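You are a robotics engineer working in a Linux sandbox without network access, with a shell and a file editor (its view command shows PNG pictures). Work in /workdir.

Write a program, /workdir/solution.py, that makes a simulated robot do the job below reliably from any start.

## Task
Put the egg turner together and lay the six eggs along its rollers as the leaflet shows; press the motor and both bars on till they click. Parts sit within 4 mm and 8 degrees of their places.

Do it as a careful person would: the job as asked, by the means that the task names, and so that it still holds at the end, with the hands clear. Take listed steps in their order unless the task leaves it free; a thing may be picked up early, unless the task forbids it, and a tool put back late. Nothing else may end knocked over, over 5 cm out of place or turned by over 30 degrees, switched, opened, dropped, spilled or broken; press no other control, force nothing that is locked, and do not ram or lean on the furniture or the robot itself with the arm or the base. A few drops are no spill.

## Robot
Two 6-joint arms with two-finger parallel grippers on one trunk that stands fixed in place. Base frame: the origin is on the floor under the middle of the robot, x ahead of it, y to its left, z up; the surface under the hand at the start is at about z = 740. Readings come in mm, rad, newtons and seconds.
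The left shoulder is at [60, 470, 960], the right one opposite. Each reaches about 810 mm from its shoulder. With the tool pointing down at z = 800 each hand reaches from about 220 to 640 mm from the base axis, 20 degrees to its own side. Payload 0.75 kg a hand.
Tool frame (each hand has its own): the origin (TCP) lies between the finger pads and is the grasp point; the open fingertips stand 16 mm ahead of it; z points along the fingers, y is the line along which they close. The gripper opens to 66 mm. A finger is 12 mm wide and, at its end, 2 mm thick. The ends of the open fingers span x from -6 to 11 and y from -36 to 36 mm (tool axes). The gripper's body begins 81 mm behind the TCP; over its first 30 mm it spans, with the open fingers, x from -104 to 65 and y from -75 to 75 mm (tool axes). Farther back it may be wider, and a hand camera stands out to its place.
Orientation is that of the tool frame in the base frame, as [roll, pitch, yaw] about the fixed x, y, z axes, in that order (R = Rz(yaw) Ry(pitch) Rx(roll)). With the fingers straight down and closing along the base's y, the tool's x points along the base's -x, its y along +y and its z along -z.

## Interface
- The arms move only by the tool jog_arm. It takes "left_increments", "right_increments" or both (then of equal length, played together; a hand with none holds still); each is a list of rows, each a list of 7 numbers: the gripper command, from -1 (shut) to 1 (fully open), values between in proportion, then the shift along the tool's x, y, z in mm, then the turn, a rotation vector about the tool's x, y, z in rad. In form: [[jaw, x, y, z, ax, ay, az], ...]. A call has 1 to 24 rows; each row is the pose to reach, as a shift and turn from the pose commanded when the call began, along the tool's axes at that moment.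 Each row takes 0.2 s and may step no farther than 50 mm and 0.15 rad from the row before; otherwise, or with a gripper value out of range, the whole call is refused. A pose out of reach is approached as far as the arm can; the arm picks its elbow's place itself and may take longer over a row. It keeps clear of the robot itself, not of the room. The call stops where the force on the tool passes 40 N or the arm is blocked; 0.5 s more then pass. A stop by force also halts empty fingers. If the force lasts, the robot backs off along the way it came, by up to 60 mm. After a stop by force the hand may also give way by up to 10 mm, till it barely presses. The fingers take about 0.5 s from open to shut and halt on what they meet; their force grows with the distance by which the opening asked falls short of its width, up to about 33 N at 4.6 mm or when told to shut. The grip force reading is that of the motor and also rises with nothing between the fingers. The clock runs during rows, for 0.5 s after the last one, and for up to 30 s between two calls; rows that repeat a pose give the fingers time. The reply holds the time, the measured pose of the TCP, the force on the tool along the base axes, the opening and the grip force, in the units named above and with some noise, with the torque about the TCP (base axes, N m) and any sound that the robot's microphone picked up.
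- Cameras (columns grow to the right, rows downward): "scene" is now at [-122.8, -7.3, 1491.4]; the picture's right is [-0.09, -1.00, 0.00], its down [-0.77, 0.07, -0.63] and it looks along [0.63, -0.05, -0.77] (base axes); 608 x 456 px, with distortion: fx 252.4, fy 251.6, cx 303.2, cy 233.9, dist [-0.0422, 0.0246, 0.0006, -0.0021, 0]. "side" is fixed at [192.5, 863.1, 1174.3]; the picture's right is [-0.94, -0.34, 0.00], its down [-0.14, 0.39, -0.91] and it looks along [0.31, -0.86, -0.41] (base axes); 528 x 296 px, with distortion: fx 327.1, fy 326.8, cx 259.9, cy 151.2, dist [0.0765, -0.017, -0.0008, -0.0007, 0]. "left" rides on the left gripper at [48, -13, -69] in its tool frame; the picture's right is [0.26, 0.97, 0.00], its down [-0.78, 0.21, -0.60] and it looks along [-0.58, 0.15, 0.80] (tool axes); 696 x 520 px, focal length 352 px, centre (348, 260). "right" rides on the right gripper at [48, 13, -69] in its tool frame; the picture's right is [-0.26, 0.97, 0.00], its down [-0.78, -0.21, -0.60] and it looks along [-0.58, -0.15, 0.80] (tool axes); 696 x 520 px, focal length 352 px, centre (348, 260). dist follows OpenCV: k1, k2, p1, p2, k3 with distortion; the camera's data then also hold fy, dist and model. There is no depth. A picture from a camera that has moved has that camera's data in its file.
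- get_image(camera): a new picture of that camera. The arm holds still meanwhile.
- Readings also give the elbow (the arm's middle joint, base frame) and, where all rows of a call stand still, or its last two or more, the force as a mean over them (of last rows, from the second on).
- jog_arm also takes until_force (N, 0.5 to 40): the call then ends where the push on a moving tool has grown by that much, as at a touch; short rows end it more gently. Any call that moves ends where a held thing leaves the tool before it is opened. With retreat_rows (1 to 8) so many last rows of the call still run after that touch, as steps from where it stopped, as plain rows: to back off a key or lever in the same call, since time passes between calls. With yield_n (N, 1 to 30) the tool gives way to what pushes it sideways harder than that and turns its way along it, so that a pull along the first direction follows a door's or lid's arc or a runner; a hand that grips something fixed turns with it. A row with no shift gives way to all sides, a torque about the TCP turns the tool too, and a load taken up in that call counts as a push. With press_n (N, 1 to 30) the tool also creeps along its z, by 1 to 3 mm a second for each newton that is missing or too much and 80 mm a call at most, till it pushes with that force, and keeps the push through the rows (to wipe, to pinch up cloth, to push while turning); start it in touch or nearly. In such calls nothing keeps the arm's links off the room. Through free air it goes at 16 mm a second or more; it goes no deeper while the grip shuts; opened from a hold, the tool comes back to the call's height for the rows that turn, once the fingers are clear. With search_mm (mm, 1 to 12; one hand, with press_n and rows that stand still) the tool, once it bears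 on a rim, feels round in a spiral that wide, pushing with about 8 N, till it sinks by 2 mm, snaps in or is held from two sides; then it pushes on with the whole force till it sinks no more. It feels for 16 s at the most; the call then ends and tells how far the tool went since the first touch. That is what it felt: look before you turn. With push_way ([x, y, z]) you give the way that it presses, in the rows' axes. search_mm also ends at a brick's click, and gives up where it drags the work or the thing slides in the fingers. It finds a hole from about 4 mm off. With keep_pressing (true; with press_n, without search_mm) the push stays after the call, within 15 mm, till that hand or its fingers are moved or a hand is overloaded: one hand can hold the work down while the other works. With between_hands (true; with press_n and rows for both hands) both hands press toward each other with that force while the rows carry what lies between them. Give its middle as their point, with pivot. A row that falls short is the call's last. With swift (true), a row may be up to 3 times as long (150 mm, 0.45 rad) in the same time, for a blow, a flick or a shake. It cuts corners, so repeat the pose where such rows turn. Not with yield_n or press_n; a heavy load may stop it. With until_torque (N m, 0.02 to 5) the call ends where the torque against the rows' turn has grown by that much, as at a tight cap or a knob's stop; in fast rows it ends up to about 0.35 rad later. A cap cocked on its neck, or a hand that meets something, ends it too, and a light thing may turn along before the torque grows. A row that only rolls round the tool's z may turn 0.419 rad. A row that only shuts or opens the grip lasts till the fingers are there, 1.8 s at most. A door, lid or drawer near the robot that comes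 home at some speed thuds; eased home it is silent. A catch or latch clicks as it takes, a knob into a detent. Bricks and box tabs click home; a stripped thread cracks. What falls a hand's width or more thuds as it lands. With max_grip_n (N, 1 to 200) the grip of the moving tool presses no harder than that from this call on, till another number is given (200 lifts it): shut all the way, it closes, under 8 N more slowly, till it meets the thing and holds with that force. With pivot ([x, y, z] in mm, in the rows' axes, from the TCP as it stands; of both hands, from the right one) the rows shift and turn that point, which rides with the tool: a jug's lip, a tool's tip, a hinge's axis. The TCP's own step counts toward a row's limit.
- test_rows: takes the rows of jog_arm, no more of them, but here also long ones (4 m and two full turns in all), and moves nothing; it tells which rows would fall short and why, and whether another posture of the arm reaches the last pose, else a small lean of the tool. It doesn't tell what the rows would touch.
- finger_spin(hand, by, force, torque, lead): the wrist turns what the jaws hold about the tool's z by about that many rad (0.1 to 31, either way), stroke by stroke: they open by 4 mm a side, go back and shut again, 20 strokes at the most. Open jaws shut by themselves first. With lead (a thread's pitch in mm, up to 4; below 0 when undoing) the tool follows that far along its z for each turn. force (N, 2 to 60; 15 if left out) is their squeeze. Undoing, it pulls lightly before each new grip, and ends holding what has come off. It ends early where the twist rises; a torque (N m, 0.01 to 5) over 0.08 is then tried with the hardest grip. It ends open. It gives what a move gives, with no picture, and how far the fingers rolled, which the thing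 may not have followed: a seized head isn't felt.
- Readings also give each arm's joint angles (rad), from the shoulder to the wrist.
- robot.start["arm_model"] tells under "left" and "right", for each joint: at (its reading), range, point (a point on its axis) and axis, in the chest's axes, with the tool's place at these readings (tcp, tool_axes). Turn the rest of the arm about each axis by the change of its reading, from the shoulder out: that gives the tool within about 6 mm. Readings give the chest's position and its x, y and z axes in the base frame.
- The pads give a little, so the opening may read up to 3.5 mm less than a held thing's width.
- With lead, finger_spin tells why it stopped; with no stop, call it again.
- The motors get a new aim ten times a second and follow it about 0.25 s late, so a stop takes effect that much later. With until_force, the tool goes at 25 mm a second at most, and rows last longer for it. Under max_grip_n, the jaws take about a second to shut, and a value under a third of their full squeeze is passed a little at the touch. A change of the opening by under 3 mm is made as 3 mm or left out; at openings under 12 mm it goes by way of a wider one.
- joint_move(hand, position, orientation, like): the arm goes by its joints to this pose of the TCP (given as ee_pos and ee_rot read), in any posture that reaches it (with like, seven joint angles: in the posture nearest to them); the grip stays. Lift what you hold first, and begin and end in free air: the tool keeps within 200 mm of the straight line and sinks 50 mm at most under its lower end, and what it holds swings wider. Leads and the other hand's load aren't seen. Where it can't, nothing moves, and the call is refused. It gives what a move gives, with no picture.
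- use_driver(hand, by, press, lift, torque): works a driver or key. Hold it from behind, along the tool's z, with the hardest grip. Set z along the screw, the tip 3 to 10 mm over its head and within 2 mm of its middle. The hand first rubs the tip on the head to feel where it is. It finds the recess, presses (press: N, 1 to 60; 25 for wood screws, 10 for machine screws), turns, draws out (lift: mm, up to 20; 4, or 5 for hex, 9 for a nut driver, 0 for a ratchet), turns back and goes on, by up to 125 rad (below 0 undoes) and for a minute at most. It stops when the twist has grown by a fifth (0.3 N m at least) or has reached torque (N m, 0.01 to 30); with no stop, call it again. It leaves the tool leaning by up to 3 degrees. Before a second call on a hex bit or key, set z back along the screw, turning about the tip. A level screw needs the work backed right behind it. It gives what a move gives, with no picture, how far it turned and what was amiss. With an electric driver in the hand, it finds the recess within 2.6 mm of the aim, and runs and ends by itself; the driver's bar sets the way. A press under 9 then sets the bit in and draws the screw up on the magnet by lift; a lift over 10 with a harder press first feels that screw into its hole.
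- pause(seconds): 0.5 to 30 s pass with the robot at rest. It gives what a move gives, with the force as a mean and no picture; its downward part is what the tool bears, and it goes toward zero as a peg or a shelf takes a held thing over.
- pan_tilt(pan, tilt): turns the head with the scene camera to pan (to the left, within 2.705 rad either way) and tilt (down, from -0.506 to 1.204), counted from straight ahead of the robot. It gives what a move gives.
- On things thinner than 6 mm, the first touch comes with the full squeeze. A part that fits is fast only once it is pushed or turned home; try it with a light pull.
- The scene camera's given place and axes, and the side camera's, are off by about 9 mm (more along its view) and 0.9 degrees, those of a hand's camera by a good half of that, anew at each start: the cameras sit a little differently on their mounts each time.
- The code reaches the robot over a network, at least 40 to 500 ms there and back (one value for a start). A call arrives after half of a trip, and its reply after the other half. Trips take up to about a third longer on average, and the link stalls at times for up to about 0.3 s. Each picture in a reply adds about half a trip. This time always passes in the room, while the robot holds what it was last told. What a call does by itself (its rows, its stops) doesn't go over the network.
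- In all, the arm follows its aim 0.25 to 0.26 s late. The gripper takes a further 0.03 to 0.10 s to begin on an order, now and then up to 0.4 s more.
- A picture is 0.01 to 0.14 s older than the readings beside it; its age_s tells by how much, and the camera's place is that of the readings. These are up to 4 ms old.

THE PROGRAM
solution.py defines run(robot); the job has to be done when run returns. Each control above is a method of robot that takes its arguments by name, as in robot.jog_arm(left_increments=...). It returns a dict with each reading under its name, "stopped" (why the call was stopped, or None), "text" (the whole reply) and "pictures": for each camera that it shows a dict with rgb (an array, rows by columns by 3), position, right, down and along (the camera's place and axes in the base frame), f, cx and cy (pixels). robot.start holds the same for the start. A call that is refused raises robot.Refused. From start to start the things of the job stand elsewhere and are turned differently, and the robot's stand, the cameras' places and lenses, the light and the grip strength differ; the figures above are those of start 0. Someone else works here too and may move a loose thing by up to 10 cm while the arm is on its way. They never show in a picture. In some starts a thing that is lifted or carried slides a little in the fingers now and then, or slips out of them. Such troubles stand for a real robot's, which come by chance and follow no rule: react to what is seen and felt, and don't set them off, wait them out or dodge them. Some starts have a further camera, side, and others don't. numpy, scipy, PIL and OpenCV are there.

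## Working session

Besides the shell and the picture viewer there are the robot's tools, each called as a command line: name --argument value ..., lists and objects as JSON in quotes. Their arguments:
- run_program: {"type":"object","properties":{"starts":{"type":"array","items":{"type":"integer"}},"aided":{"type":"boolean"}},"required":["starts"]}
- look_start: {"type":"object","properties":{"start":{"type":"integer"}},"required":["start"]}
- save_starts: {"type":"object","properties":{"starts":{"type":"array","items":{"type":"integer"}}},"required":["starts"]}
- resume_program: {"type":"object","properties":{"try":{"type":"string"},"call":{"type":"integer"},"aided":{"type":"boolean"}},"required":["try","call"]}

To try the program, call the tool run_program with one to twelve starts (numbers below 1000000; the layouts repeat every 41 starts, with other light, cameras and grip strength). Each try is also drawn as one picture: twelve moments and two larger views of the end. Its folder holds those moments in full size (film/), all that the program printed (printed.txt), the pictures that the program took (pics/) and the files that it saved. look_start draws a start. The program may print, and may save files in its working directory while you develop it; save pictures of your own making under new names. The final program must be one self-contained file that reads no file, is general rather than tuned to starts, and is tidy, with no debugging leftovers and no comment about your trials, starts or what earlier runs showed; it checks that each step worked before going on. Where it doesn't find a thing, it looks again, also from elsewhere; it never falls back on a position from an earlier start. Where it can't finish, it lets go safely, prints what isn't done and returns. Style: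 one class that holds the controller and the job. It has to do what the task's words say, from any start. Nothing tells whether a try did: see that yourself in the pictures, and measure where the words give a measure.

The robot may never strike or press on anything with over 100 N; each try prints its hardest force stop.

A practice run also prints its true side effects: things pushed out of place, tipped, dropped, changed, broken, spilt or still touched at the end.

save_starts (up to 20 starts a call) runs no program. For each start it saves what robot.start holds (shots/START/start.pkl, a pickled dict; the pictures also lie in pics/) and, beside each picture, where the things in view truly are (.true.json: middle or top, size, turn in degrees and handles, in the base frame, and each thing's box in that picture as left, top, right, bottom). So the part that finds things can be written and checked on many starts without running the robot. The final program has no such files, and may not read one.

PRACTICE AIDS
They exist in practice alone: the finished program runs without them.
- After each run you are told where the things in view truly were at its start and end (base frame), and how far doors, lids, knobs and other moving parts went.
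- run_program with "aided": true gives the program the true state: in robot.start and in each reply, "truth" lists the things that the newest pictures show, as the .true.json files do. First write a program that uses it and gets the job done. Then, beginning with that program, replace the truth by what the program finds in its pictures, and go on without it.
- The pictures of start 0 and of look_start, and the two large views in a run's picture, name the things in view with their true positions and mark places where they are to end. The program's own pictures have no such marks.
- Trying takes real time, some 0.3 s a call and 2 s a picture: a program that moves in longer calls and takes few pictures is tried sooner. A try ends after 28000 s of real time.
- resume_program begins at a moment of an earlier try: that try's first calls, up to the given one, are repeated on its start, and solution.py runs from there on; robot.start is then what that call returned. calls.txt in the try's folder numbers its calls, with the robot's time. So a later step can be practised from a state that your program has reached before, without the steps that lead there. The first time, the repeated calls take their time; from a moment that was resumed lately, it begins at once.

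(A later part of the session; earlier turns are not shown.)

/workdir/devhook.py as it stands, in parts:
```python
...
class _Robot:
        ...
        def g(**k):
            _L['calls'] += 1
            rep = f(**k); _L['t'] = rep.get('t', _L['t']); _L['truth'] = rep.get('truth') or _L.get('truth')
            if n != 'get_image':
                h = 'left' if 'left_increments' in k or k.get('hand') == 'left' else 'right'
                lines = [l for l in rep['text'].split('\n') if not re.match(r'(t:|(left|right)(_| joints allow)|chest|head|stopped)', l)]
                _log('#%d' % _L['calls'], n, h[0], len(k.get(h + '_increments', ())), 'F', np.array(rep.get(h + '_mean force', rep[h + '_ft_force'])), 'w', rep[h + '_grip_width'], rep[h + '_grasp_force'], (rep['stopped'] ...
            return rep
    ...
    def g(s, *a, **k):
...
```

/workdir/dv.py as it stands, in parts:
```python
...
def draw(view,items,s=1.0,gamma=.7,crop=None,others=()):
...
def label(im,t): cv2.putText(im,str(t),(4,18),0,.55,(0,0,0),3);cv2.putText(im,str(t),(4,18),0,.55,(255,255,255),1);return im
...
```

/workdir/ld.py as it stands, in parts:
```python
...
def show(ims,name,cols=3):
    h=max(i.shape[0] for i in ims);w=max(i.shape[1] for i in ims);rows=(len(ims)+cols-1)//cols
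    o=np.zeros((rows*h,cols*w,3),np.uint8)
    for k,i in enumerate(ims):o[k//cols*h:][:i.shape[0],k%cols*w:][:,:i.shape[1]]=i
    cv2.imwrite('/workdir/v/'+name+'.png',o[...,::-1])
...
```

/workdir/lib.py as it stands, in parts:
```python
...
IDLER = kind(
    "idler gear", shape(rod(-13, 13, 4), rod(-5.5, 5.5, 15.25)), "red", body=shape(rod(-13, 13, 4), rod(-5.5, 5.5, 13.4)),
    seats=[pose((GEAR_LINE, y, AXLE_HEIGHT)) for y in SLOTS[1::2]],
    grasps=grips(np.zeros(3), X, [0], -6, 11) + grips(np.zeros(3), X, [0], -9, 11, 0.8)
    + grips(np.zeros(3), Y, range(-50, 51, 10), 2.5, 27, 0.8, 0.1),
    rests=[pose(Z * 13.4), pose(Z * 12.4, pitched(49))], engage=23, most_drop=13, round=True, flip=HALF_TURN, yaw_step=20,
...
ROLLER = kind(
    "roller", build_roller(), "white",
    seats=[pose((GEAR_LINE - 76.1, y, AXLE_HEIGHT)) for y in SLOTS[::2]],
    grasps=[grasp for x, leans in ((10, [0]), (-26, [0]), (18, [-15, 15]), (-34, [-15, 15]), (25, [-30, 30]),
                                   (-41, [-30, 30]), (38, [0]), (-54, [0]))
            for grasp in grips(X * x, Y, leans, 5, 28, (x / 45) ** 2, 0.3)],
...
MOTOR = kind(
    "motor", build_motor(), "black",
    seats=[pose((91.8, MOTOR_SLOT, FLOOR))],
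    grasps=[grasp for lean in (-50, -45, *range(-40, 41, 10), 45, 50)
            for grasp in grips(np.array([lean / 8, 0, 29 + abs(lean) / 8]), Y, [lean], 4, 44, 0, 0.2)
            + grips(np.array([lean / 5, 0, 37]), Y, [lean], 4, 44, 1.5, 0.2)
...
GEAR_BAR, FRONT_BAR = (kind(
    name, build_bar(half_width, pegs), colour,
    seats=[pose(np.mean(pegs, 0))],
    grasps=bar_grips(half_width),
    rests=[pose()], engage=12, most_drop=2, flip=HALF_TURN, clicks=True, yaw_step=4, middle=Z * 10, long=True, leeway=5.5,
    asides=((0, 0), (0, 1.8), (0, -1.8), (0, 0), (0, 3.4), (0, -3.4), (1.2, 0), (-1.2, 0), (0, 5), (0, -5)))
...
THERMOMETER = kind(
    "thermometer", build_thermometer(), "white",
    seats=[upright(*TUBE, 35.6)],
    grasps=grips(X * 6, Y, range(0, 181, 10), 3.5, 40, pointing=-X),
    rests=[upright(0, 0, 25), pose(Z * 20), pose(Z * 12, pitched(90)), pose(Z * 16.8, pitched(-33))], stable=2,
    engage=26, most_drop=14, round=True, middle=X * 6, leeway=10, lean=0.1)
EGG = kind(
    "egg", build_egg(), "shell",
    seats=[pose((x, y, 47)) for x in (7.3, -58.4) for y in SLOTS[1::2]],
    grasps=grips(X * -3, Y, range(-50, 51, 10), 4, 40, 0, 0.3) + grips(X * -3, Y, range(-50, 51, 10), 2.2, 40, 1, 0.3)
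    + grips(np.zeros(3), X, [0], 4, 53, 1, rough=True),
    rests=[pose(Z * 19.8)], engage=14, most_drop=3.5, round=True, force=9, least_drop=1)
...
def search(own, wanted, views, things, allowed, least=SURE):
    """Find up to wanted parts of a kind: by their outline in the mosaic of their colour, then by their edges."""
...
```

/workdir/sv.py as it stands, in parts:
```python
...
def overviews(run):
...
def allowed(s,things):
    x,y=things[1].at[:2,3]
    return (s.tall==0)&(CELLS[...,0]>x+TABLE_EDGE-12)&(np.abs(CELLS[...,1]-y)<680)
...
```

```bash
cd /workdir && cat src/h_plan.py; cat sv3.py
```

```text
# ---------------------------------------------------------------- planning moves

MOST_TILT, MOST_SIDE_TILT = np.radians([53, 38])
MARGINS = ((4, 8, 0.0), (2, 8, 0.7), (1, 4, 2.5), (0, 2, 8.0))  # beside the fingertips, beside the rest, cost
EASY, FEASIBLE = 10.0, 60.0
TABLE_EDGE = -228.0  # the table's near edge, from the racks' origin
NO_MOVE = Record(cost=np.inf)


def headroom(ground, arm, tools, openings, close, wide):
    """How far each tool pose must rise for the gripper to clear the ground."""
    lifts = [lift(ground, tools, BODY, wide, wide, arm.deck)]
    for side in (-1, 1):
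        moved = tools.copy()
        moved[:, :3, 3] += tools[:, :3, 1] * np.reshape(side * openings / 2, (-1, 1))
        lifts.append(lift(ground, moved, FINGER_END * [1, side, 1], close, 0.3 * close, arm.deck))
        lifts.append(lift(ground, moved, FINGER_REST * [1, side, 1], wide, wide / 2, arm.deck))
    return np.max(lifts, 0)


def approaches(own, at, arm, ground, grasps, drops=(0, 0)):
    """For each grasp the best way to have the tool at a part: cost, tool pose, opening, and lift within drops."""
    tools = ((at @ own.turns)[:, None] @ np.array([grasp.at for grasp in grasps])).reshape(-1, 4, 4)
    widths = np.tile([grasp.width for grasp in grasps], len(own.turns))
    tilt, aside = np.arccos(np.clip(-tools[:, 2, 2], -1, 1)), np.arcsin(np.minimum(np.abs(tools[:, 2, 1]), 1))
    awkward = wobble(arm, tools) + (tilt / 0.6) ** 2 + (aside / 0.4) ** 2
    live = np.nonzero(np.isfinite(awkward) & (tilt < MOST_TILT) & (aside < MOST_SIDE_TILT))[0]
    best = np.tile([np.inf, 0, 0], (len(tools), 1))
    for close, wide, penalty in MARGINS:
        beaten = best[:, 0].reshape(len(own.turns), -1).min(0)
        live = live[awkward[live] + penalty < beaten[live % len(grasps)]]
        if len(live):
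            opening = (widths[live] + 2 * close + 4) / np.cos(aside[live]) + 10 * np.tan(aside[live])
            opening = np.minimum(opening, FULL_OPENING)
            up = np.max([headroom(ground, arm, tools[live], gap, close, wide) for gap in (opening, widths[live])], 0)
            up = np.maximum(up, drops[0])
            cost = awkward[live] + penalty + (up / (drops[1] + 1)) ** 2 * (drops[1] > 0) + 10 * np.maximum(up - drops[1], 0)
            better = cost < best[live, 0]
            best[live[better]] = np.c_[cost, opening, up][better]
    chosen = best[:, 0].reshape(len(own.turns), -1).argmin(0) * len(grasps) + np.arange(len(grasps))
    return [Record(cost=best[k, 0], tool=tools[k], opening=best[k, 1], lift=best[k, 2]) for k in chosen]


def cheapest(options):
    return min(options, key=lambda option: option.cost, default=NO_MOVE)


def picks_of(own, at, ground, arms):
    return {arm: approaches(own, at, arm, ground, own.grasps) for arm in arms}


def places_of(own, goal, ground, arms):
    return {arm: approaches(own, goal, arm, ground, own.grasps, (own.least_drop, own.most_drop)) for arm in arms}


def best_move(thing, picks, places, goal, seat=None):
    """The cheapest way for one hand to take a thing and set it down at a goal, which may be a seat."""
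    return cheapest(
        Record(cost=picks[arm][k].cost + places[arm][k].cost + grasp.cost + thing.tried[k], arm=arm, thing=thing,
               goal=goal, seat=seat, grasp=k, pick=picks[arm][k], place=places[arm][k])
        for arm in picks for k, grasp in enumerate(thing.kind.grasps) if seat is None or not grasp.rough)


def free_spots(thing, ground, holders, handlers, least_way=0):
    """Level places where a part can be put down with room all round, the most promising first.

    Each of the handlers gives, for a move to or from such a place, what the move's other end costs each arm.
    """
    own = thing.kind
    spots = np.array([holders @ pose((x, y, level), spin(Z * np.radians(yaw))) @ rest
                      for rest, level in product(own.rests[:own.stable], (0, FLOOR))
                      for yaw in range(0, 1 if abs(rest[2, 0]) > 0.99 else 360 if own.flip is None else 180, 45)
                      for x, y in product(range(-180, 181, 35), range(-560, 561, 40))
                      if not level or np.ptp(own.skin, axis=0).max() < 60])
    places = spread_out(spots, own.skin[::4])
    level, wider = places[..., 2].min(1), places + 0.5 * (places - spots[:, None, :3, 3])
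    from_edge = places[..., 0].min(1) - holders[0, 3] - TABLE_EDGE
    way = np.linalg.norm((spots - thing.at)[:, :2, 3], axis=1)
    free = ((under(ground, places, 12).max(1) < level + 2) & (under(ground, wider, 0).min(1) > level - 3)
            & (from_edge > 25) & (way >= least_way))
    cost = 2 * (under(ground, places, 24).max(1) > level + 12) + np.maximum(110 - from_edge, 0) / 25 + way / 500
    for costs in handlers:
        reach = {arm: np.linalg.norm(spots[:, :2, 3] - SHOULDER[arm.hand][:2], axis=1) for arm in costs}
        cost = cost + np.min([costs[arm] + (np.maximum(np.abs(reach[arm] - 420) - 100, 0) / 50) ** 2 for arm in costs], 0)
    order = np.argsort(np.where(free, cost, np.inf))[:min(48, free.sum())]
    return [Record(at=spots[k], cost=max(110 - from_edge[k], 0) / 25) for k in order]


def by_free_spot(thing, ground, holders, picks, onward=()):
    """The best move of a thing to a free spot, counting what it then costs to one of the onward goals.

    With no such goals the thing is only in the way, and goes well away from where it lies.
    """
    def least(tables):
        return {arm: min(cheapest(table[arm]).cost for table in tables) for arm in picks}

    best = NO_MOVE
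    handlers = [least([picks])] + ([least([goal.places for goal in onward])] if onward else [])
    for spot in free_spots(thing, ground, holders, handlers, 0 if onward else 180):
        move = best_move(thing, picks, places_of(thing.kind, spot.at, ground, picks), spot.at)
        move.cost += spot.cost + 6
        if onward and move.cost < best.cost:
            again = picks_of(thing.kind, spot.at, ground, picks)
            move.cost += cheapest(best_move(thing, again, goal.places, goal.at, goal.seat) for goal in onward).cost
        best = cheapest([best, move])
    return best


def ease(picks):
    return cheapest(way for ways in picks.values() for way in ways).cost


def make_room(thing, things, tall, arms):
    """The move of a loose neighbour after which a thing would be much easier to take, if there is one."""
    def picks_without(moved, *gone):
        return picks_of(moved.kind, moved.at, ground_of(tall, things, moved, *gone), arms)

    now = min(ease(picks_without(thing)), 2 * FEASIBLE)
    for other in things[2:]:
        if other is not thing and other.seat is None and np.linalg.norm((other.at - thing.at)[:2, 3]) < 200:
            gain = now - ease(picks_without(thing, other))
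            if gain > EASY:
                move = by_free_spot(other, ground_of(tall, things, other), things[1].at, picks_without(other))
                if move.cost < min(gain, FEASIBLE):
                    return move
    return None


def plan(own, things, tall, arms):
    """The next move toward filling a kind's seats, hardest first: straight there, from a filled seat, or by a free spot."""
    def goal_at(seat, ground):
        at = things[0].at @ own.seats[seat]
        return Record(seat=seat, at=at, places=places_of(own, at, ground, arms))

    def move_to(thing, goal):
        return best_move(thing, picks[thing], goal.places, goal.at, goal.seat)

    mine = [thing for thing in things if thing.kind is own]
    loose = [thing for thing in mine if thing.seat is None]
    empty = [seat for seat in range(len(own.seats)) if all(thing.seat != seat for thing in mine)]
    picks, goals = {}, {}
    for thing in mine:
        ground = ground_of(tall, things, thing)
        picks[thing], goals[thing] = picks_of(own, thing.at, ground, arms), [goal_at(seat, ground) for seat in empty]
    for thing in sorted(loose, key=lambda thing: -ease(picks[thing])):
        alone = ease(picks_of(own, thing.at, ground_of(tall, things, *loose), arms))
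        if 5 < ease(picks[thing]) < min(FEASIBLE, alone + 3):
            loose = [thing]
            break
    options = [cheapest(move_to(thing, goals[thing][k]) for thing in loose) for k in range(len(empty))]
    for seated in (thing for thing in mine if thing.seat is not None and max(move.cost for move in options) > 6):
        refill = cheapest(move_to(thing, goal_at(seated.seat, ground_of(tall, things, seated, thing))) for thing in loose)
        for k, goal in enumerate(goals[seated]):
            move = move_to(seated, goal)
            move.cost += 5 + refill.cost
            options[k] = cheapest([options[k], move])
    best = max((move for move in options if move.cost < EASY), key=lambda move: move.cost, default=cheapest(options))
    for thing in loose if best.cost >= EASY else ():
        best = cheapest([best, by_free_spot(thing, ground_of(tall, things, thing), things[1].at, picks[thing], goals[thing])])
    for thing in loose if best.cost > 2 * EASY else ():
        move = make_room(thing, things, tall, arms)
        if move:
            return move
    return best if best.cost < FEASIBLE else None
from sv import *
_id=lib.identify;LOG=[]
def identify(own,guesses,views,others):
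    r=_id(own,guesses,views,others);fr=sys._getframe(1).f_locals
    LOG.append((fr['peaks'][fr['row'],fr['column']]/250,r.score,r.at,r.count));return r
lib.identify=identify
for run in sorted(glob.glob(f'runs/{sys.argv[1]}')):
    run=run[5:]
    for n,vs,things,s,truth in list(overviews(run))[:int(sys.argv[2])]:
        out=[]
        for own in (GEAR_BAR,FRONT_BAR,ROLLER,EGG,IDLER,MOTOR,THERMOMETER):
            want=len(own.seats)-sum(t.kind is own for t in things)
            if not want: continue
            LOG.clear();f=lib.search(own,want,vs,things,allowed(s,things),.12);things+=f
            row=[]
            for p,sc,at,c in LOG:
                e=err(thing_of(own,at),truth)
                if p*sc*sc<.42 or e>12: row.append('%s%.2f*%.2f'%('X' if e>12 else '',p,sc))
            if row or len(f)<want: out.append('%s %d/%d %s'%(own.name[:2],len(f),want,' '.join(row)))
        print(run[4:],'V%d'%n,' | '.join(out),flush=True)
```

```bash
cd /workdir && cat sv.py mo2.py; cat src/m_arm.py
```

```text
# survey test on saved overviews:  python sv.py RUNGLOB [kind]
from rv import *
import glob,lib,st,re
KEY={'egg':'pullet','wide bar':'wide','narrow bar':'narrow'}
def overviews(run):
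    D=load(run);L=open(f'runs/{run}/log.txt').read()
    calls=sorted(int(f.split('state')[1][:-4]) for f in glob.glob(f'runs/{run}/state*'))
    s=st.state(run,calls[0]);arms={a.hand:a for a in s.arms}
    for m in re.finditer(r'-> \[(V\d+(?:,V\d+)+)\]',L):
        ns=[int(x[1:]) for x in m[1].split(',')]
        if len(ns)<9 or ns[0]==0: continue
        vs=[view(D,n) for n in ns]
        for v in vs:
            d=D['views'][v.n];v.arm=arms[v.hand];v.camera=pose_for(v.arm,d['read'])@v.arm.mount;v.blocked=blind_spots(v.arm.mount,66)
            v.table=d['table'];v.table=table_colour(v)
        last=D['views'][ns[-1]]['things']
        things=[thing_of(t.kind,t.at) for t in s.things[:2]]
        for t in last[2:]:
            if t['seat'] is not None: things.append(thing_of(ALL[t['kind']],t['at']));things[-1].seat=t['seat']
        truth={}
        for n in ns:
            for i,t in enumerate(D['views'][n]['truth'] or []):
                if not any(u['name']==t['name'] and np.linalg.norm(np.subtract(u['centre'],t['centre']))<8 for u in truth.values()): truth[len(truth)]=t
        yield ns[0],vs,things,s,list(truth.values())
def allowed(s,things):
    x,y=things[1].at[:2,3]
    return (s.tall==0)&(CELLS[...,0]>x+TABLE_EDGE-12)&(np.abs(CELLS[...,1]-y)<680)
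def err(t,truth):
    c=apply(t.at,(t.kind.model.corners.min(0)+t.kind.model.corners.max(0))/2)
    ts=[u for u in truth if KEY.get(t.kind.name,t.kind.name) in u['name']]
    return min([np.linalg.norm((c-u['centre'])[:2]) for u in ts],default=-1)
if __name__=='__main__':
  for run in sorted(glob.glob(f'runs/{sys.argv[1]}')):
    run=run[5:]
    for n,vs,things,s,truth in overviews(run):
        out=[];t0=time.time()
        for own in (GEAR_BAR,FRONT_BAR,ROLLER,EGG,IDLER,MOTOR,THERMOMETER):
            want=len(own.seats)-sum(t.kind is own for t in things)
            if not want: continue
            f=lib.search(own,want,vs,things,allowed(s,things));things+=f
            e=[err(t,truth) for t in f]
            if len(f)<want or max(e,default=0)>12: out.append('%s %d/%d %s'%(own.name,len(f),want,[(int(x),t.at[:3,3].round().tolist()) for x,t in zip(e,f) if x>12]))
        print(run,'V%d'%n,out or 'ok','%.0fs'%(time.time()-t0),flush=True)
from sv import *
_id=lib.identify;LOG=[]
def identify(own,guesses,views,others):
    r=_id(own,guesses,views,others);fr=sys._getframe(1).f_locals
    LOG.append((fr['peaks'][fr['row'],fr['column']]/250,r.score,r.at,(fr['column'],fr['row']),next(iter(fr['mosaics'].values()))));return r
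lib.identify=identify
ims=[]
for a in sys.argv[1:]:
    run,name,k=a.split(':')
    n,vs,things,s,truth=list(overviews(run))[int(k)]
    for own in (GEAR_BAR,FRONT_BAR,ROLLER,EGG,IDLER,MOTOR,THERMOMETER):
        want=len(own.seats)-sum(t.kind is own for t in things)
        LOG.clear();things+=lib.search(own,want,vs,things,allowed(s,things),.15) if want else []
        if own.name.startswith(name): break
    im=np.dstack([(255*LOG[0][4]).astype(np.uint8)]*3);im[...,2]=np.maximum(im[...,2],90*~allowed(s,things))
    im=cv2.resize(im,None,fx=2,fy=2)
    for p,sc,at,(c,r),_ in LOG: cv2.circle(im,(2*int(c),2*int(r)),20,(255,0,0),1);cv2.putText(im,'%.2f %.2f'%(p,sc),(2*int(c)+20,2*int(r)),0,.45,(0,255,0),1)
    ims.append(label(np.ascontiguousarray(im[80:680,200:-200]),a))
show(ims,'a',1)


# ---------------------------------------------------------------- controller and job

def leaning(tilt, toward, heading):
    """Tool axes: fingers down with the camera's side toward heading, then tilted toward an azimuth."""
    return spin(np.array([np.sin(toward), -np.cos(toward), 0]) * tilt) @ spin(Z * heading) @ np.diag([1.0, -1, -1])


ATTITUDES = np.array([pose(axes=leaning(*np.radians(angles))) for angles in product(
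    range(0, 46, 9), range(0, 360, 30), range(0, 360, 15)) if angles[0] or not angles[1]])
CLEAR_HEIGHT = TABLE + 125
MOST_STEPS, MOST_TROUBLES = 150, 6
STIFFNESS = np.array([300e3, 250e3, 250e3, 80e3, 80e3, 80e3])  # N mm a rad


def blind_spots(mount, opening):
    return rimmed(silhouette(fingers(round(opening)), inverse(mount), grow=4))


def sighting(view, target, found):
    """Where a camera saw the frame (target 0) or the racks (1), and how much that tells."""
    spread = np.linalg.inv(found.information) + np.diag([0.35] * 3 + [0.0015] * 3) ** 2
    return Record(arm=view.arm, read=view.read, target=target, at=inverse(view.camera) @ found.at,
                  weight=np.linalg.cholesky(np.linalg.inv(spread)).T)


class EggTurner:
    def __init__(self, robot):
        self.robot = robot
        self.arms = [Record(hand=hand, side=np.sign(SHOULDER[hand][1]), zero=np.zeros(6), base=np.zeros(3), mount=MOUNT[hand],
                            deck=DECK, table=BROWN, sense=np.zeros(6), learned=np.zeros((2, 6)), jaw=1.0, held=None,
                            command=None, astray=True) for hand in SHOULDER]
        self.frame, self.things, self.tall = None, [], np.zeros(CELLS.shape[:2], np.float32)
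        self.sounds, self.doubts, self.overviews, self.lost = "", [], 0, False
        self.take_readings(robot.start)

    # ------------------------------------------------------------ moving

    def take_readings(self, reply):
        for arm in self.arms:
            axes = Rotation.from_euler("xyz", reply[f"{arm.hand}_ee_rot"]).as_matrix()
            arm.read = backward(arm.hand, pose(reply[f"{arm.hand}_ee_pos"], axes))
            arm.opening = reply[f"{arm.hand}_grip_width"]
            arm.force = np.array(reply.get(f"{arm.hand}_mean force", reply[f"{arm.hand}_ft_force"]))

    @staticmethod
    def tool(arm):
        return pose_for(arm, arm.read)

    def take_command(self, arm):
        """Make the commanded pose a known one by a short joint move in free air."""
        joints = arm.read - np.eye(6)[1] * 0.04
        at = forward(arm.hand, joints)
        self.take_readings(self.robot.joint_move(
            hand=arm.hand, position=at[:3, 3].tolist(), orientation=Rotation.from_matrix(at[:3, :3]).as_euler("xyz").tolist(),
            like=np.insert(joints, 2, 0).tolist()))
        arm.command, arm.astray, arm.learned = joints, False, np.zeros((2, 6))

    def play(self, arm, commands, **options):
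        """Send joint commands as rows of tool poses. Returns whether they all ran."""
        rows = []
        for start, end in zip([arm.command, *commands], commands):
            end = np.clip(end, LOWEST, HIGHEST)
            start = rows[-1] if rows else start
            step = jacobian(arm.hand, (start + end) / 2) @ (end - start)
            count = int(max(np.linalg.norm(step[:3]) / 44, np.linalg.norm(step[3:]) / 0.135, np.abs(end - start).max() / 0.2))
            rows += list(np.linspace(start, end, count + 2)[1:])
        for batch in np.array_split(rows, (len(rows) + 23) // 24):
            back = inverse(forward(arm.hand, arm.command))
            steps = [back @ forward(arm.hand, joints) for joints in batch]
            increments = [[arm.jaw, *step[:3, 3].tolist(), *turn_of(step).tolist()] for step in steps]
            reply = self.robot.jog_arm(**{f"{arm.hand}_increments": increments}, **options)
            self.take_readings(reply)
            self.sounds += reply["text"].lower()
            arm.command = batch[-1]
            if reply["stopped"] or "robot's body" in reply["text"]:
                arm.command, arm.astray = arm.read - lag(arm.hand, arm.read, np.ones(6)), True
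                return False
        return True

    def follow(self, arm, path, touch=False):
        """Follow joint angles, allowing for sag and friction, and learn from where the arm comes to rest."""
        last, commands = arm.read, []

        def command_for(joints):
            share = (arm.sense + 1) / 2
            return joints - lag(arm.hand, joints, arm.sense) - share * arm.learned[1] - (1 - share) * arm.learned[0]

        arm.sense = arm.sense * [0, 1, 0, 0, 0, 0]
        sense = np.clip(arm.sense + (path[min(2, len(path) - 1)] - last) / SOFTNESS, -1, 1)
        if abs(sense[1] - arm.sense[1]) > 1:
            arm.sense = sense * [0, 1, 0, 0, 0, 0]
            commands.append(command_for(last))
        for joints in path:
            arm.sense = np.clip(arm.sense + (joints - last) / SOFTNESS, -1, 1)
            commands.append(command_for(joints))
            last = joints
        if not self.play(arm, commands + commands[-1:]):
            self.check_grip(arm)
            raise Trouble(f"the {arm.hand} arm was stopped")
        if not (touch or arm.astray):
            if np.linalg.norm((self.tool(arm) - pose_for(arm, last))[:3, 3]) > 13:
                arm.astray = True
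                raise Trouble(f"the {arm.hand} hand met something on its way")
            miss = np.clip(arm.read - last, -0.012, 0.012) * 0.35
            miss[1] *= abs(arm.sense[1]) > 0.9
            arm.learned = np.clip(arm.learned + miss * np.array([1 - arm.sense, 1 + arm.sense]) / 2, -0.02, 0.02)

    def glide(self, arm, target, speed=12.0, touch=False):
        """Move in a straight line, by at most speed mm a row, and slow down at the end."""
        start = self.tool(arm)
        step = offset(start, target)
        length = max(np.linalg.norm(step[:3]), 150 * np.linalg.norm(step[3:]), 0.01)
        left = [0.0]
        while left[-1] + min(speed, 1.2 + 0.5 * left[-1]) < length:
            left.append(left[-1] + min(speed, 1.2 + 0.5 * left[-1]))
        path = joints_for(arm, np.array([nudged(start, step * (1 - rest / length)) for rest in left[::-1]]))
        if np.isnan(path).any():
            raise Trouble(f"the {arm.hand} arm cannot reach that far")
        self.follow(arm, path, touch)

    def travel(self, arm, target):
        """Swing through free air to a pose, never sinking below the straight line."""
        start, end = arm.read, joints_for(arm, target)
        count = int(np.abs(end - start) @ [14, 10, 8, 5, 5, 6]) + 3
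        shares = np.linspace(0, 1, count + 1)[1:]
        shares = 0.4 * shares + 0.6 * (1 - np.cos(np.pi * shares)) / 2
        path = []
        for share, height in zip(shares, np.interp(shares, (0, 1), (self.tool(arm)[2, 3], target[2, 3]))):
            joints = start + (end - start) * share
            at = pose_for(arm, joints)
            raised = joints_for(arm, shifted(at, Z * max(height - at[2, 3], 0)))
            path.append(joints if np.isnan(raised).any() else raised)
        arm.learned *= 0.8
        self.follow(arm, path)

    def rise(self, arm, height):
        """Lift straight up, drawing in toward the shoulder where the arm is too short for that."""
        now = self.tool(arm)
        if now[2, 3] < height - 5:
            self.glide(arm, self.above(arm, now, height), speed=20)

    def above(self, arm, at, height):
        at = shifted(at, Z * max(height - at[2, 3], 0))
        inward = unit((SHOULDER[arm.hand] - at[:3, 3]) * [1, 1, 0])
        for _ in range(60):
            if joints_for(arm, at)[2] > 0.4:
                break
            at = shifted(at, inward * 3)
        return at

    def ground(self, *without):
        return ground_of(self.tall, self.things, *without, *(arm.held.thing for arm in self.arms if arm.held))

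    def bulk(self, arm):
        """Points on the gripper and on what it holds, in the tool's axes."""
        finger = np.r_[FINGER_END[::3], FINGER_REST] + Y * arm.opening / 2
        load = [apply(arm.held.at, arm.held.thing.kind.skin)] if arm.held else []
        return np.concatenate([BODY, finger, finger * [1, -1, 1], *load])

    def swing(self, arm, target, height):
        """Go to a pose at no less than a height on the way, and over the top of all that is known."""
        target = self.above(arm, target, 0)
        poses = np.array([pose_for(arm, joints) for joints in np.linspace(arm.read, joints_for(arm, target), 50)])
        height = max(height, (poses[:, 2, 3] + lift(self.ground(), poses, self.bulk(arm), 8, 8, arm.deck + 8)).max())
        self.rise(arm, max(height, CLEAR_HEIGHT * arm.astray))
        if arm.astray:
            self.take_command(arm)
        self.travel(arm, self.above(arm, target, height))
        if target[2, 3] < height - 1:
            self.glide(arm, target, speed=20)

    def go(self, arm, target):
        self.park(self.arms[arm is self.arms[0]])
        self.swing(arm, target, CLEAR_HEIGHT * (np.linalg.norm((target - self.tool(arm))[:2, 3]) > 70))

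    def park(self, arm):
        rest = pose((300, arm.side * 500, TABLE + 250), leaning(0, 0, np.pi))
        if np.linalg.norm(self.tool(arm)[:3, 3] - rest[:3, 3]) > 60:
            self.swing(arm, rest, CLEAR_HEIGHT)

    def line_up(self, arm, target, points, tolerance):
        """Come down toward a pose in short stages, till points on the tool rest close enough to their plumb lines."""
        for attempt in range(10):
            height = (4.5, 3, 1.5, 0)[attempt % 4]
            if attempt and height == 4.5:
                self.glide(arm, shifted(target, Z * 10))
            self.glide(arm, shifted(target, Z * height))
            misses = (apply(self.tool(arm), points) - apply(target, points))[:, :2]
            if np.linalg.norm(misses, axis=1).max() < tolerance * (1 + attempt / 8):
                break

    def lower(self, arm, target):
        """Go straight down to a pose. Returns how far the tool stays above it."""
        self.glide(arm, target, speed=5, touch=True)
        if 0.7 < self.tool(arm)[2, 3] - target[2, 3] < 5:
            self.glide(arm, shifted(target, Z * (target[2, 3] - self.tool(arm)[2, 3])), touch=True)
        return self.tool(arm)[2, 3] - target[2, 3]

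    def set_jaws(self, arm, opening, force=200):
        arm.jaw = float(2 * min(opening, FULL_OPENING) / FULL_OPENING - 1)
        if not (self.play(arm, [arm.command], max_grip_n=force) or opening and self.play(arm, [arm.command] * 4)):
            raise Trouble(f"the {arm.hand} fingers were stopped")

    # ------------------------------------------------------------ looking

    def look(self, arm):
        picture = self.robot.get_image(camera=arm.hand)["pictures"][arm.hand]
        axes = Rotation.from_matrix(np.c_[picture["right"], picture["down"], picture["along"]]).as_matrix()
        arm.read = backward(arm.hand, pose(picture["position"], axes) @ inverse(MOUNT[arm.hand]))
        if arm.held:
            arm.held.thing.at = self.tool(arm) @ arm.held.at
        return Record(rgb=picture["rgb"], camera=self.tool(arm) @ arm.mount, blocked=blind_spots(arm.mount, arm.opening),
                      arm=arm, read=arm.read, table=arm.table)

    def vantage(self, arm, target, away, wish):
        """A tool pose near the wished attitude from which the target shows above the fingers."""
        spot = apply(arm.mount, unit(np.array([0, -0.42, 1])) * away)
        tools = ATTITUDES.copy()
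        tools[:, :3, 3] = target - ATTITUDES[:, :3, :3] @ spot
        tools[:, 2, 3] = np.maximum(tools[:, 2, 3], CLEAR_HEIGHT)
        cost = strain(arm, tools) + 3 * (3 - np.einsum("nij,ij->n", tools[:, :3, :3], wish))
        if not np.isfinite(cost.min()):
            nearer = target + 20 * unit((SHOULDER[arm.hand] - target) * [1, 1, 0])
            return self.vantage(arm, nearer, away, wish)
        return tools[cost.argmin()]

    # ------------------------------------------------------------ calibration

    def calibrate_mount(self, arm, views):
        """Find how the camera sits on the gripper from where it sees the open fingers."""
        model, found = fingers(round(arm.opening)), []
        loose = (5, 5, 6, 0.006, 0.006, 0.006)
        for view in views:
            bare = Record(rgb=view.rgb, camera=MOUNT[arm.hand], table=BROWN, blocked=rimmed(np.zeros_like(view.blocked)))
            starts = [np.eye(4), *(pose(way * 7) for way in (X, -X, Z, -Z))] if not found else [found[-1].at]
            tries = [fit(model, start, [bare], loose, (40, 20, 10), colour="finger", prior=np.eye(4)).at
                     for start in starts] + starts
            best = max((fit(model, at, [bare], loose, (10, 5, 3), prior=np.eye(4)) for at in tries), key=lambda r: r.score)
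            if best.score > 0.8:
                found.append(best)
        if found:
            arm.mount = inverse(screw(np.median([offset(np.eye(4), r.at) for r in found], 0))) @ MOUNT[arm.hand]
        return bool(found)

    @staticmethod
    def find_frame(view, near=None):
        """Fit the frame to a picture from afar, starting at its yellow patch and at an earlier guess."""
        starts, view.table = [] if near is None else [near], table_colour(view)
        for patch in blobs(view, "yellow", 6000)[:1]:
            corners = on_plane(view, cv2.convexHull(patch.astype(np.float32))[:, 0], TABLE + 15)
            starts.append(pose([*(corners.min(0) + corners.max(0))[:2] / 2, TABLE]))
        results = [Record(score=0, at=near)]
        for start in starts:
            rough = fit(FRAME, start, [view], (25, 25, 15, 0.1, 0.1, 0.1), (80, 60, 40, 20, 10), colour="yellow")
            results.append(fit(FRAME, rough.at, [view], (10, 10, 10, 0.05, 0.05, 0.05), (8, 4, 3)))
        return max(results, key=lambda r: r.score)

    def solve_arms(self, sightings):
        """Find the joints' zero errors, the arms' own places and those of frame and racks from all sightings of these."""
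        def adopt(values):
            for arm, own in zip(self.arms, values[:18].reshape(2, 9)):
                arm.zero, arm.base = own[:6], own[6:]
            return [pose((x, y, TABLE), spin(Z * yaw)) for x, y, yaw in values[18:].reshape(2, 3)]

        def misses(values):
            targets, out = adopt(values), [(values - start) / doubt]
            for seen in sightings:
                camera = pose_for(seen.arm, seen.read) @ seen.arm.mount
                out.append(seen.weight @ offset(targets[seen.target], camera @ seen.at))
            return np.concatenate(out)

        start = np.r_[np.zeros(18), np.tile([*self.frame[:2, 3], 0], 2)]
        doubt = np.r_[np.tile([0.05] * 6 + [6, 3, 2.5], 2), np.tile([200, 200, 0.03], 2)]
        guess = np.r_[np.ravel([(*arm.zero, *arm.base) for arm in self.arms]), start[18:]]
        return adopt(least_squares(misses, guess, loss="soft_l1", x_scale="jac").x)

    def calibrate(self):
        """Let each hand look at the frame from several sides, and correct its readings by what it sees."""
        sightings, views = [], []
        for arm in self.arms:
            self.take_command(arm)
        for arm in self.arms[::-1]:
            side, first, known = arm.side, len(views), len(sightings)
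            for shift in (0, 150, -150):
                self.go(arm, self.vantage(arm, np.array([470, side * 40 + shift, TABLE]), 340, leaning(0, 0, side * 1.9)))
                views.append(self.look(arm))
                if self.calibrate_mount(arm, views[first:]):
                    self.correct(views[-1:])
                found = self.find_frame(views[-1], self.frame)
                if found.at is not None:
                    self.frame = self.frame if sightings else pose((*found.at[:2, 3], TABLE))
                    break
            else:
                raise Trouble("the frame is not to be seen")
            stations = ((330, 0, 0, 110), (300, 20, -60, 180), (230, 20, 0, 45), (200, 25, -100, 120),
                        (210, 0, 0, 200), (190, 30, -20, 150), (280, 10, 0, 70), (260, 10, -60, 150))
            for away, tilt, toward, heading in stations:
                wish = leaning(*np.radians([tilt, side * toward, side * heading]))
                self.go(arm, self.vantage(arm, self.frame[:3, 3] + Y * side * (330 - away) / 3, away, wish))
                views.append(self.look(arm))
                found = self.find_frame(views[-1], self.frame)
                if found.score > 0.68:
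                    sightings.append(sighting(views[-1], 0, found))
                    self.frame = self.solve_arms(sightings)[0]
                if len(sightings) == known + 5:
                    break
            if len(sightings) < known + 3 or not self.calibrate_mount(arm, views[first:]):
                raise Trouble(f"the {arm.hand} camera could not be calibrated")
            self.frame = self.solve_arms(sightings)[0]
        return views

    @staticmethod
    def correct(views):
        """Give earlier pictures the camera's place as it is now known."""
        for view in views:
            view.camera = pose_for(view.arm, view.read) @ view.arm.mount
            view.blocked = blind_spots(view.arm.mount, FULL_OPENING)

    def set_up(self):
        """Calibrate on the frame and then on the racks too, which lie to both sides, and map what stands on the table."""
        close, wide = self.calibrate(), self.overview()
        frame = thing_of(FRAME_KIND, self.frame)
        holders = search(HOLDERS_KIND, 1, wide, [frame], np.ones(CELLS.shape[:2], bool), LIKELY)
        if not holders:
            raise Trouble("the racks are not to be seen")
        fixtures = [frame, *holders]
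        for reaches in ((12, 6, 3, 3), (5, 3, 3)):
            self.correct(close + wide)
            sightings = []
            for view, (target, thing) in product(close + wide, enumerate(fixtures)):
                found = fit(thing.kind.model, thing.at, [view], (8, 8, 8, 0.02, 0.02, 0.02), reaches)
                found = fit(thing.kind.model, found.at, [view], (30, 30, 30, 0.1, 0.1, 0.1), (3, 3))
                if found.score > 0.68 and found.count > 200:
                    sightings.append(sighting(view, target, found))
            frame.at, holders[0].at = self.solve_arms(sightings)
        self.correct(wide)
        for arm in self.arms:
            before_deck = pose((230, self.frame[1, 3] + 150 * arm.side, TABLE + 25), leaning(0, 0, arm.side * np.pi / 2))
            off = offset(forward(arm.hand, joints_for(arm, before_deck)), before_deck)
            arm.deck = DECK + np.maximum(off[[0, 2]], -4) + [3, 1]
        self.frame, self.things, self.tall = frame.at, fixtures, tall_things(wide, frame.at[0, 3] + 170)
        self.find_parts(wide)
```

```bash
cd /workdir && time python mo2.py 034_start15:thermo:0 034_start19:motor:0
```

```text
real	0m43.320s
user	0m43.042s
sys	0m0.763s
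```

View /workdir/v/a.png

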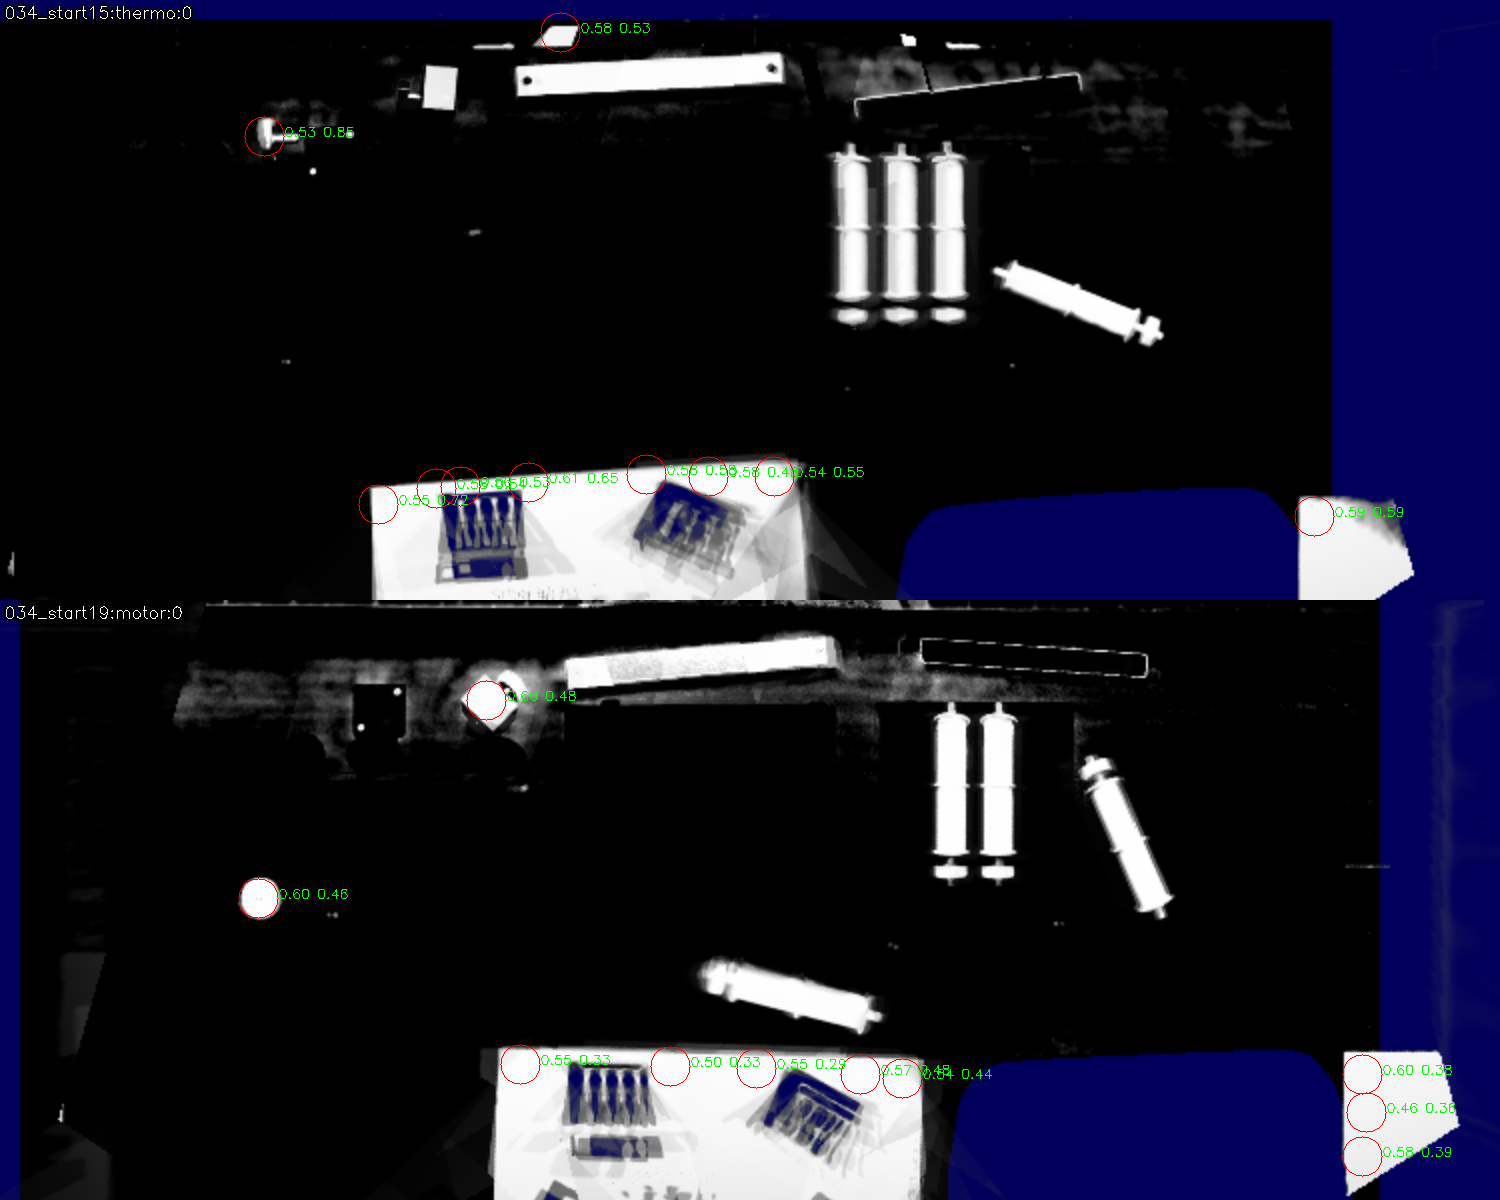

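```bash
cd /workdir && cat rv.py; cat src/c_vision.py
```

```text
from dv import *
from ld import show,gam
import sys
ALL={k.name:k for k in (*KINDS,FRAME_KIND,HOLDERS_KIND)}
def load(run):
    D=pickle.load(open(f'runs/{run}/data.pkl','rb'));D['run']=run;return D
def view(D,n):
    d=D['views'][n]
    if 'v' not in d:
        d['v']=Record(rgb=cv2.imdecode(d['rgb'],1) if 'rgb' in d else cv2.imread(f"runs/{D['run']}/views/{n}.png"),camera=d['camera'],blocked=blind_spots(d['mount'],d['opening']),arm=d['hand'],hand=d['hand'],n=n,table=d.get('table',BROWN))
    return d['v']
def fitim(D,k,s=None,crop=400,at=None):
    f=D['fits'][k];v=view(D,f['views'][-1]);own=ALL[f['kind']];at=f['at'] if at is None else at
    size=np.linalg.norm(own.model.corners-own.middle,axis=1).max()*2.4*352/np.linalg.norm(v.camera[:3,3]-at[:3,3])
    s=s or float(np.clip(crop/size,crop/520,3))
    return label(draw(v,[(own.model,at)],s,.7,crop,[(ALL[n].model,p) for n,p in f['others']]),'F%d V%d %.2f'%(k,f['views'][-1],f['score']))
if __name__=='__main__':
    D=load(sys.argv[1]);ims=[]
    for a in sys.argv[2:]:
        if a[0]=='V': ims.append(label(gam(view(D,int(a[1:])).rgb),a))
        else: ims.append(fitim(D,int(a[1:])))
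    show(ims,'a',2 if any(a[0]=='V' for a in sys.argv[2:]) else 4)


# ---------------------------------------------------------------- fitting shapes to pictures

FOCAL, CENTRE, SIZE = 352.0, np.array([348.0, 260.0]), (696, 520)


def pixels(points):
    return points[..., :2] / np.maximum(points[..., 2:], 1.0) * FOCAL + CENTRE


def sample(image, spots):
    spots = np.ascontiguousarray(spots, np.float32)
    flat = spots if spots.ndim == 3 else spots[:, None]
    values = cv2.remap(image, flat, None, cv2.INTER_LINEAR, borderMode=cv2.BORDER_REPLICATE)
    return values if spots.ndim == 3 else values[:, 0]


def slopes(image, blur):
    image = cv2.GaussianBlur(image, (0, 0), blur)
    return cv2.Sobel(image, cv2.CV_32F, 1, 0, scale=1 / 8), cv2.Sobel(image, cv2.CV_32F, 0, 1, scale=1 / 8)


@lru_cache(maxsize=6)
def view_slopes(view, colour):
    """The slopes of a picture, or of one colour's map in it."""
    if colour:
        return slopes(colour_map(view, colour) * 100, 1.2)
    return slopes(np.sqrt(view.rgb.astype(np.float32) + 10) * 16, 0.8)


def rimmed(mask):
    return np.pad(mask[2:-2, 2:-2], 2, constant_values=1)


def silhouette(model, seen, grow=0):
    """The mask of a shape whose pose in the camera's axes is seen."""
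    mask = np.zeros(SIZE[::-1], np.uint8)
    for hull in model.hulls:
        points = apply(seen, hull)
        front, back = points[points[:, 2] > 2], points[points[:, 2] <= 2]
        if len(front):
            share = (front[:, None, 2:] - 2) / (front[:, None, 2:] - back[:, 2:])
            cut = (front[:, None] + share * (back - front[:, None])).reshape(-1, 3)
            polygon = cv2.convexHull(pixels(np.r_[front, cut]).astype(np.float32))
            cv2.fillConvexPoly(mask, np.round(polygon * 8).astype(np.int32), 1, shift=3)
    return cv2.dilate(mask, np.ones((2 * grow + 1,) * 2, np.uint8)) if grow else mask


def contour(model, at, view, others=(), most=900):
    """The visible line points of a shape: in its own axes, in pixels, and their normals in the picture."""
    seen = inverse(view.camera) @ at
    eye = inverse(seen)[:3, 3]
    points, ways = outline(model, eye)
    ahead = apply(seen, points)
    spots = pixels(ahead)
    ways = pixels(ahead + 0.1 * ways @ seen[:3, :3].T) - spots
    column, row = np.clip(spots.round().astype(int), 0, np.array(SIZE) - 1).T
    index = np.nonzero((ahead[:, 2] > 10) & (view.blocked[row, column] == 0)
                       & (np.linalg.norm(ways, axis=1) * ahead[:, 2] > 0.02 * FOCAL))[0]
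    index = index[::len(index) // (2 * most) + 1]
    index = index[~hidden(model.solids, eye, points[index])]
    for other, other_at in others:
        index = index[~hidden(other.solids, apply(inverse(other_at), view.camera[:3, 3]),
                              apply(inverse(other_at) @ at, points[index]), skin=-0.5)]
    return Record(index=index, points=points[index], spots=spots[index], depth=ahead[index, 2],
                  normals=unit(ways[index])[:, ::-1] * [1, -1], eye=eye, seen=seen)


def outward(model, line):
    """+1 or -1 where a line point lies on the silhouette and its normal points out or in, else 0."""
    aside = 0.9 * line.normals @ line.seen[:2, :3]
    hits = [hidden(model.solids, line.eye, line.eye + 4 * (line.points + side * aside - line.eye), 0) for side in (-1, 1)]
    return hits[0].astype(int) - hits[1]


def edge_profiles(view, line, reach, colour, signs):
    """Edge strength along each normal, and where its peaks lie."""
    steps = np.arange(-reach - 1, reach + 2)
    path = line.spots[:, None] + line.normals[:, None] * steps[:, None]
    beside = line.normals[:, None, ::-1] * [1, -1]
    across = 0
    for shift in (-1.5, 0, 1.5):
        dx, dy = (sample(s, path + shift * beside).reshape(*path.shape[:2], -1) for s in view_slopes(view, colour))
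        across = across + (dx * line.normals[:, None, :1] + dy * line.normals[:, None, 1:]) / 3
    strength = np.maximum(-signs[:, None] * across[..., 0], 0) if colour else np.linalg.norm(across, axis=2)
    before, middle, after = strength[:, :-2], strength[:, 1:-1], strength[:, 2:]
    peak = (middle >= before) & (middle > after) & (middle > 1.2) & (sample(view.blocked, path[:, 1:-1]) == 0)
    where = steps[1:-1] + 0.5 * (before - after) / np.minimum(before - 2 * middle + after, -1e-6)
    return np.where(peak, where, 0), np.where(peak, np.minimum(middle / 8, 1), 0)


def matches(where, strength, expected, spread):
    """Softly assign each line point to the edges near its expected offset."""
    odds = strength * np.exp(-0.5 * ((where - expected[:, None]) / spread) ** 2)
    total = odds.sum(1)
    return (odds * where).sum(1) / (total + 1e-9), total / (total + 0.25)


def fit(model, at, views, loose, reaches=(12, 5, 3), others=(), colour=None, axes=np.eye(3), prior=None):
    """Move a shape onto its edges in pictures. Loose says how far (mm, rad) it may be from prior along axes.

    With a colour, only the silhouette in that colour's map counts. The result holds the pose, the share of the
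    visible lines that found an edge (score) and lie right on it (sharp), their number, and what they tell of the pose.
    """
    prior = at if prior is None else prior
    turn = np.kron(np.eye(2), axes)
    stiffness = turn @ np.diag(1 / np.square(loose)) @ turn.T
    result = Record(at=at, score=0.0, sharp=0.0, count=0, information=np.zeros((6, 6)))
    for reach in reaches:
        lines = []
        for view in views:
            line = contour(model, at, view, others, 900 // len(views))
            signs = outward(model, line) if colour and len(line.index) else np.ones(len(line.index))
            keep = signs != 0
            if keep.sum() >= 8:
                line = Record(points=line.points[keep], spots=line.spots[keep], normals=line.normals[keep])
                profiles = edge_profiles(view, line, reach, colour, signs[keep])
                lines.append((line.points, line.spots, line.normals, np.tile(view.camera, (keep.sum(), 1, 1)), *profiles))
        if not lines:
            return result
        points, spots, normals, cameras, where, strength = map(np.concatenate, zip(*lines))
        for spread in np.geomspace(reach / 1.6, max(reach / 4, 0.8), 6):
            world = apply(at, points)
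            ahead = np.einsum("nij,ni->nj", cameras[:, :3, :3], world - cameras[:, :3, 3])
            now = ((pixels(ahead) - spots) * normals).sum(1)
            target, weight = matches(where, strength, now, spread)
            push = np.c_[normals, -(normals * ahead[:, :2]).sum(1) / ahead[:, 2]] * FOCAL / ahead[:, 2:]
            push = np.einsum("nij,nj->ni", cameras[:, :3, :3], push)
            rates = np.c_[push, np.cross(world - at[:3, 3], push)]
            information = rates.T @ (rates * weight[:, None]) / (4 + spread ** 2)
            pull = rates.T @ (weight * (target - now)) / (4 + spread ** 2)
            at = nudged(at, np.linalg.solve(information + stiffness, 1.3 * pull + stiffness @ offset(at, prior)))
        miss, strong = np.abs(where - now[:, None]), np.minimum(strength / 0.3, 1)
        result = Record(at=at, score=(strong * (miss < 1.3)).max(1).mean(), count=len(miss), information=information,
                        sharp=(strong * np.exp(-2 * miss ** 2)).max(1).mean())
    return result
```

```bash
cd /workdir && cat > md.py <<'EOF'
from sv import *
_id=lib.identify;LOG=[]
def identify(own,guesses,views,others):
    r=_id(own,guesses,views,others);LOG.append((own,guesses,views,others,r));return r
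lib.identify=identify
ims=[]
for a in sys.argv[1:]:
    run,name,k=a.split(':')
    n,vs,things,s,truth=list(overviews(run))[int(k)]
    for own in (GEAR_BAR,FRONT_BAR,ROLLER,EGG,IDLER,MOTOR,THERMOMETER):
        want=len(own.seats)-sum(t.kind is own for t in things)
        LOG.clear();things+=lib.search(own,want,vs,things,allowed(s,things),.15) if want else []
        if own.name.startswith(name): break
    tr=[u for u in truth if name in u['name']];print(tr)
    L=min(LOG,key=lambda L:np.linalg.norm(L[4].at[:2,3]-tr[0]['centre'][:2]))
    own,guesses,views,others,r=L
    print(len(guesses),[int(np.degrees(np.arctan2(g[1,0],g[0,0]))) for g in guesses],r.score,r.at[:3,3].round(1),np.degrees(np.arctan2(r.at[1,0],r.at[0,0])))
    for v in views: ims.append(label(draw(v,[(own.model,r.at)],4,.7,400,[]),'V%d'%v.n))
show(ims,'a',3)
EOF
python md.py 034_start19:motor:0 034_start19:motor:1
```

```text
[{'name': 'turner motor', 'centre': [301.0, -253.0, 761.0], 'size': [44.0, 56.0, 42.0], 'yaw': -133.0, 'tilt': 0, 'foot_top_z': [740.0, 782.0]}]
18 [-40, -59, -19, 140, -80, 0, 40, 119, 100, 180, 59, 80, -100, -140, 20, -160, -120, 160] 0.47574954790070184 [ 290.5 -254.6  734.7] 45.16336507378027
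[{'name': 'turner motor', 'centre': [301.0, -253.0, 761.0], 'size': [44.0, 56.0, 42.0], 'yaw': -133.0, 'tilt': 0, 'foot_top_z': [740.0, 782.0]}]
18 [-40, -59, -19, 80, -160, 100, -80, 180, 59, 140, 40, -140, 160, 119, 20, 0, -120, -100] 0.9160774667752937 [ 308.1 -262.4  741.5] -44.320088002281004
```

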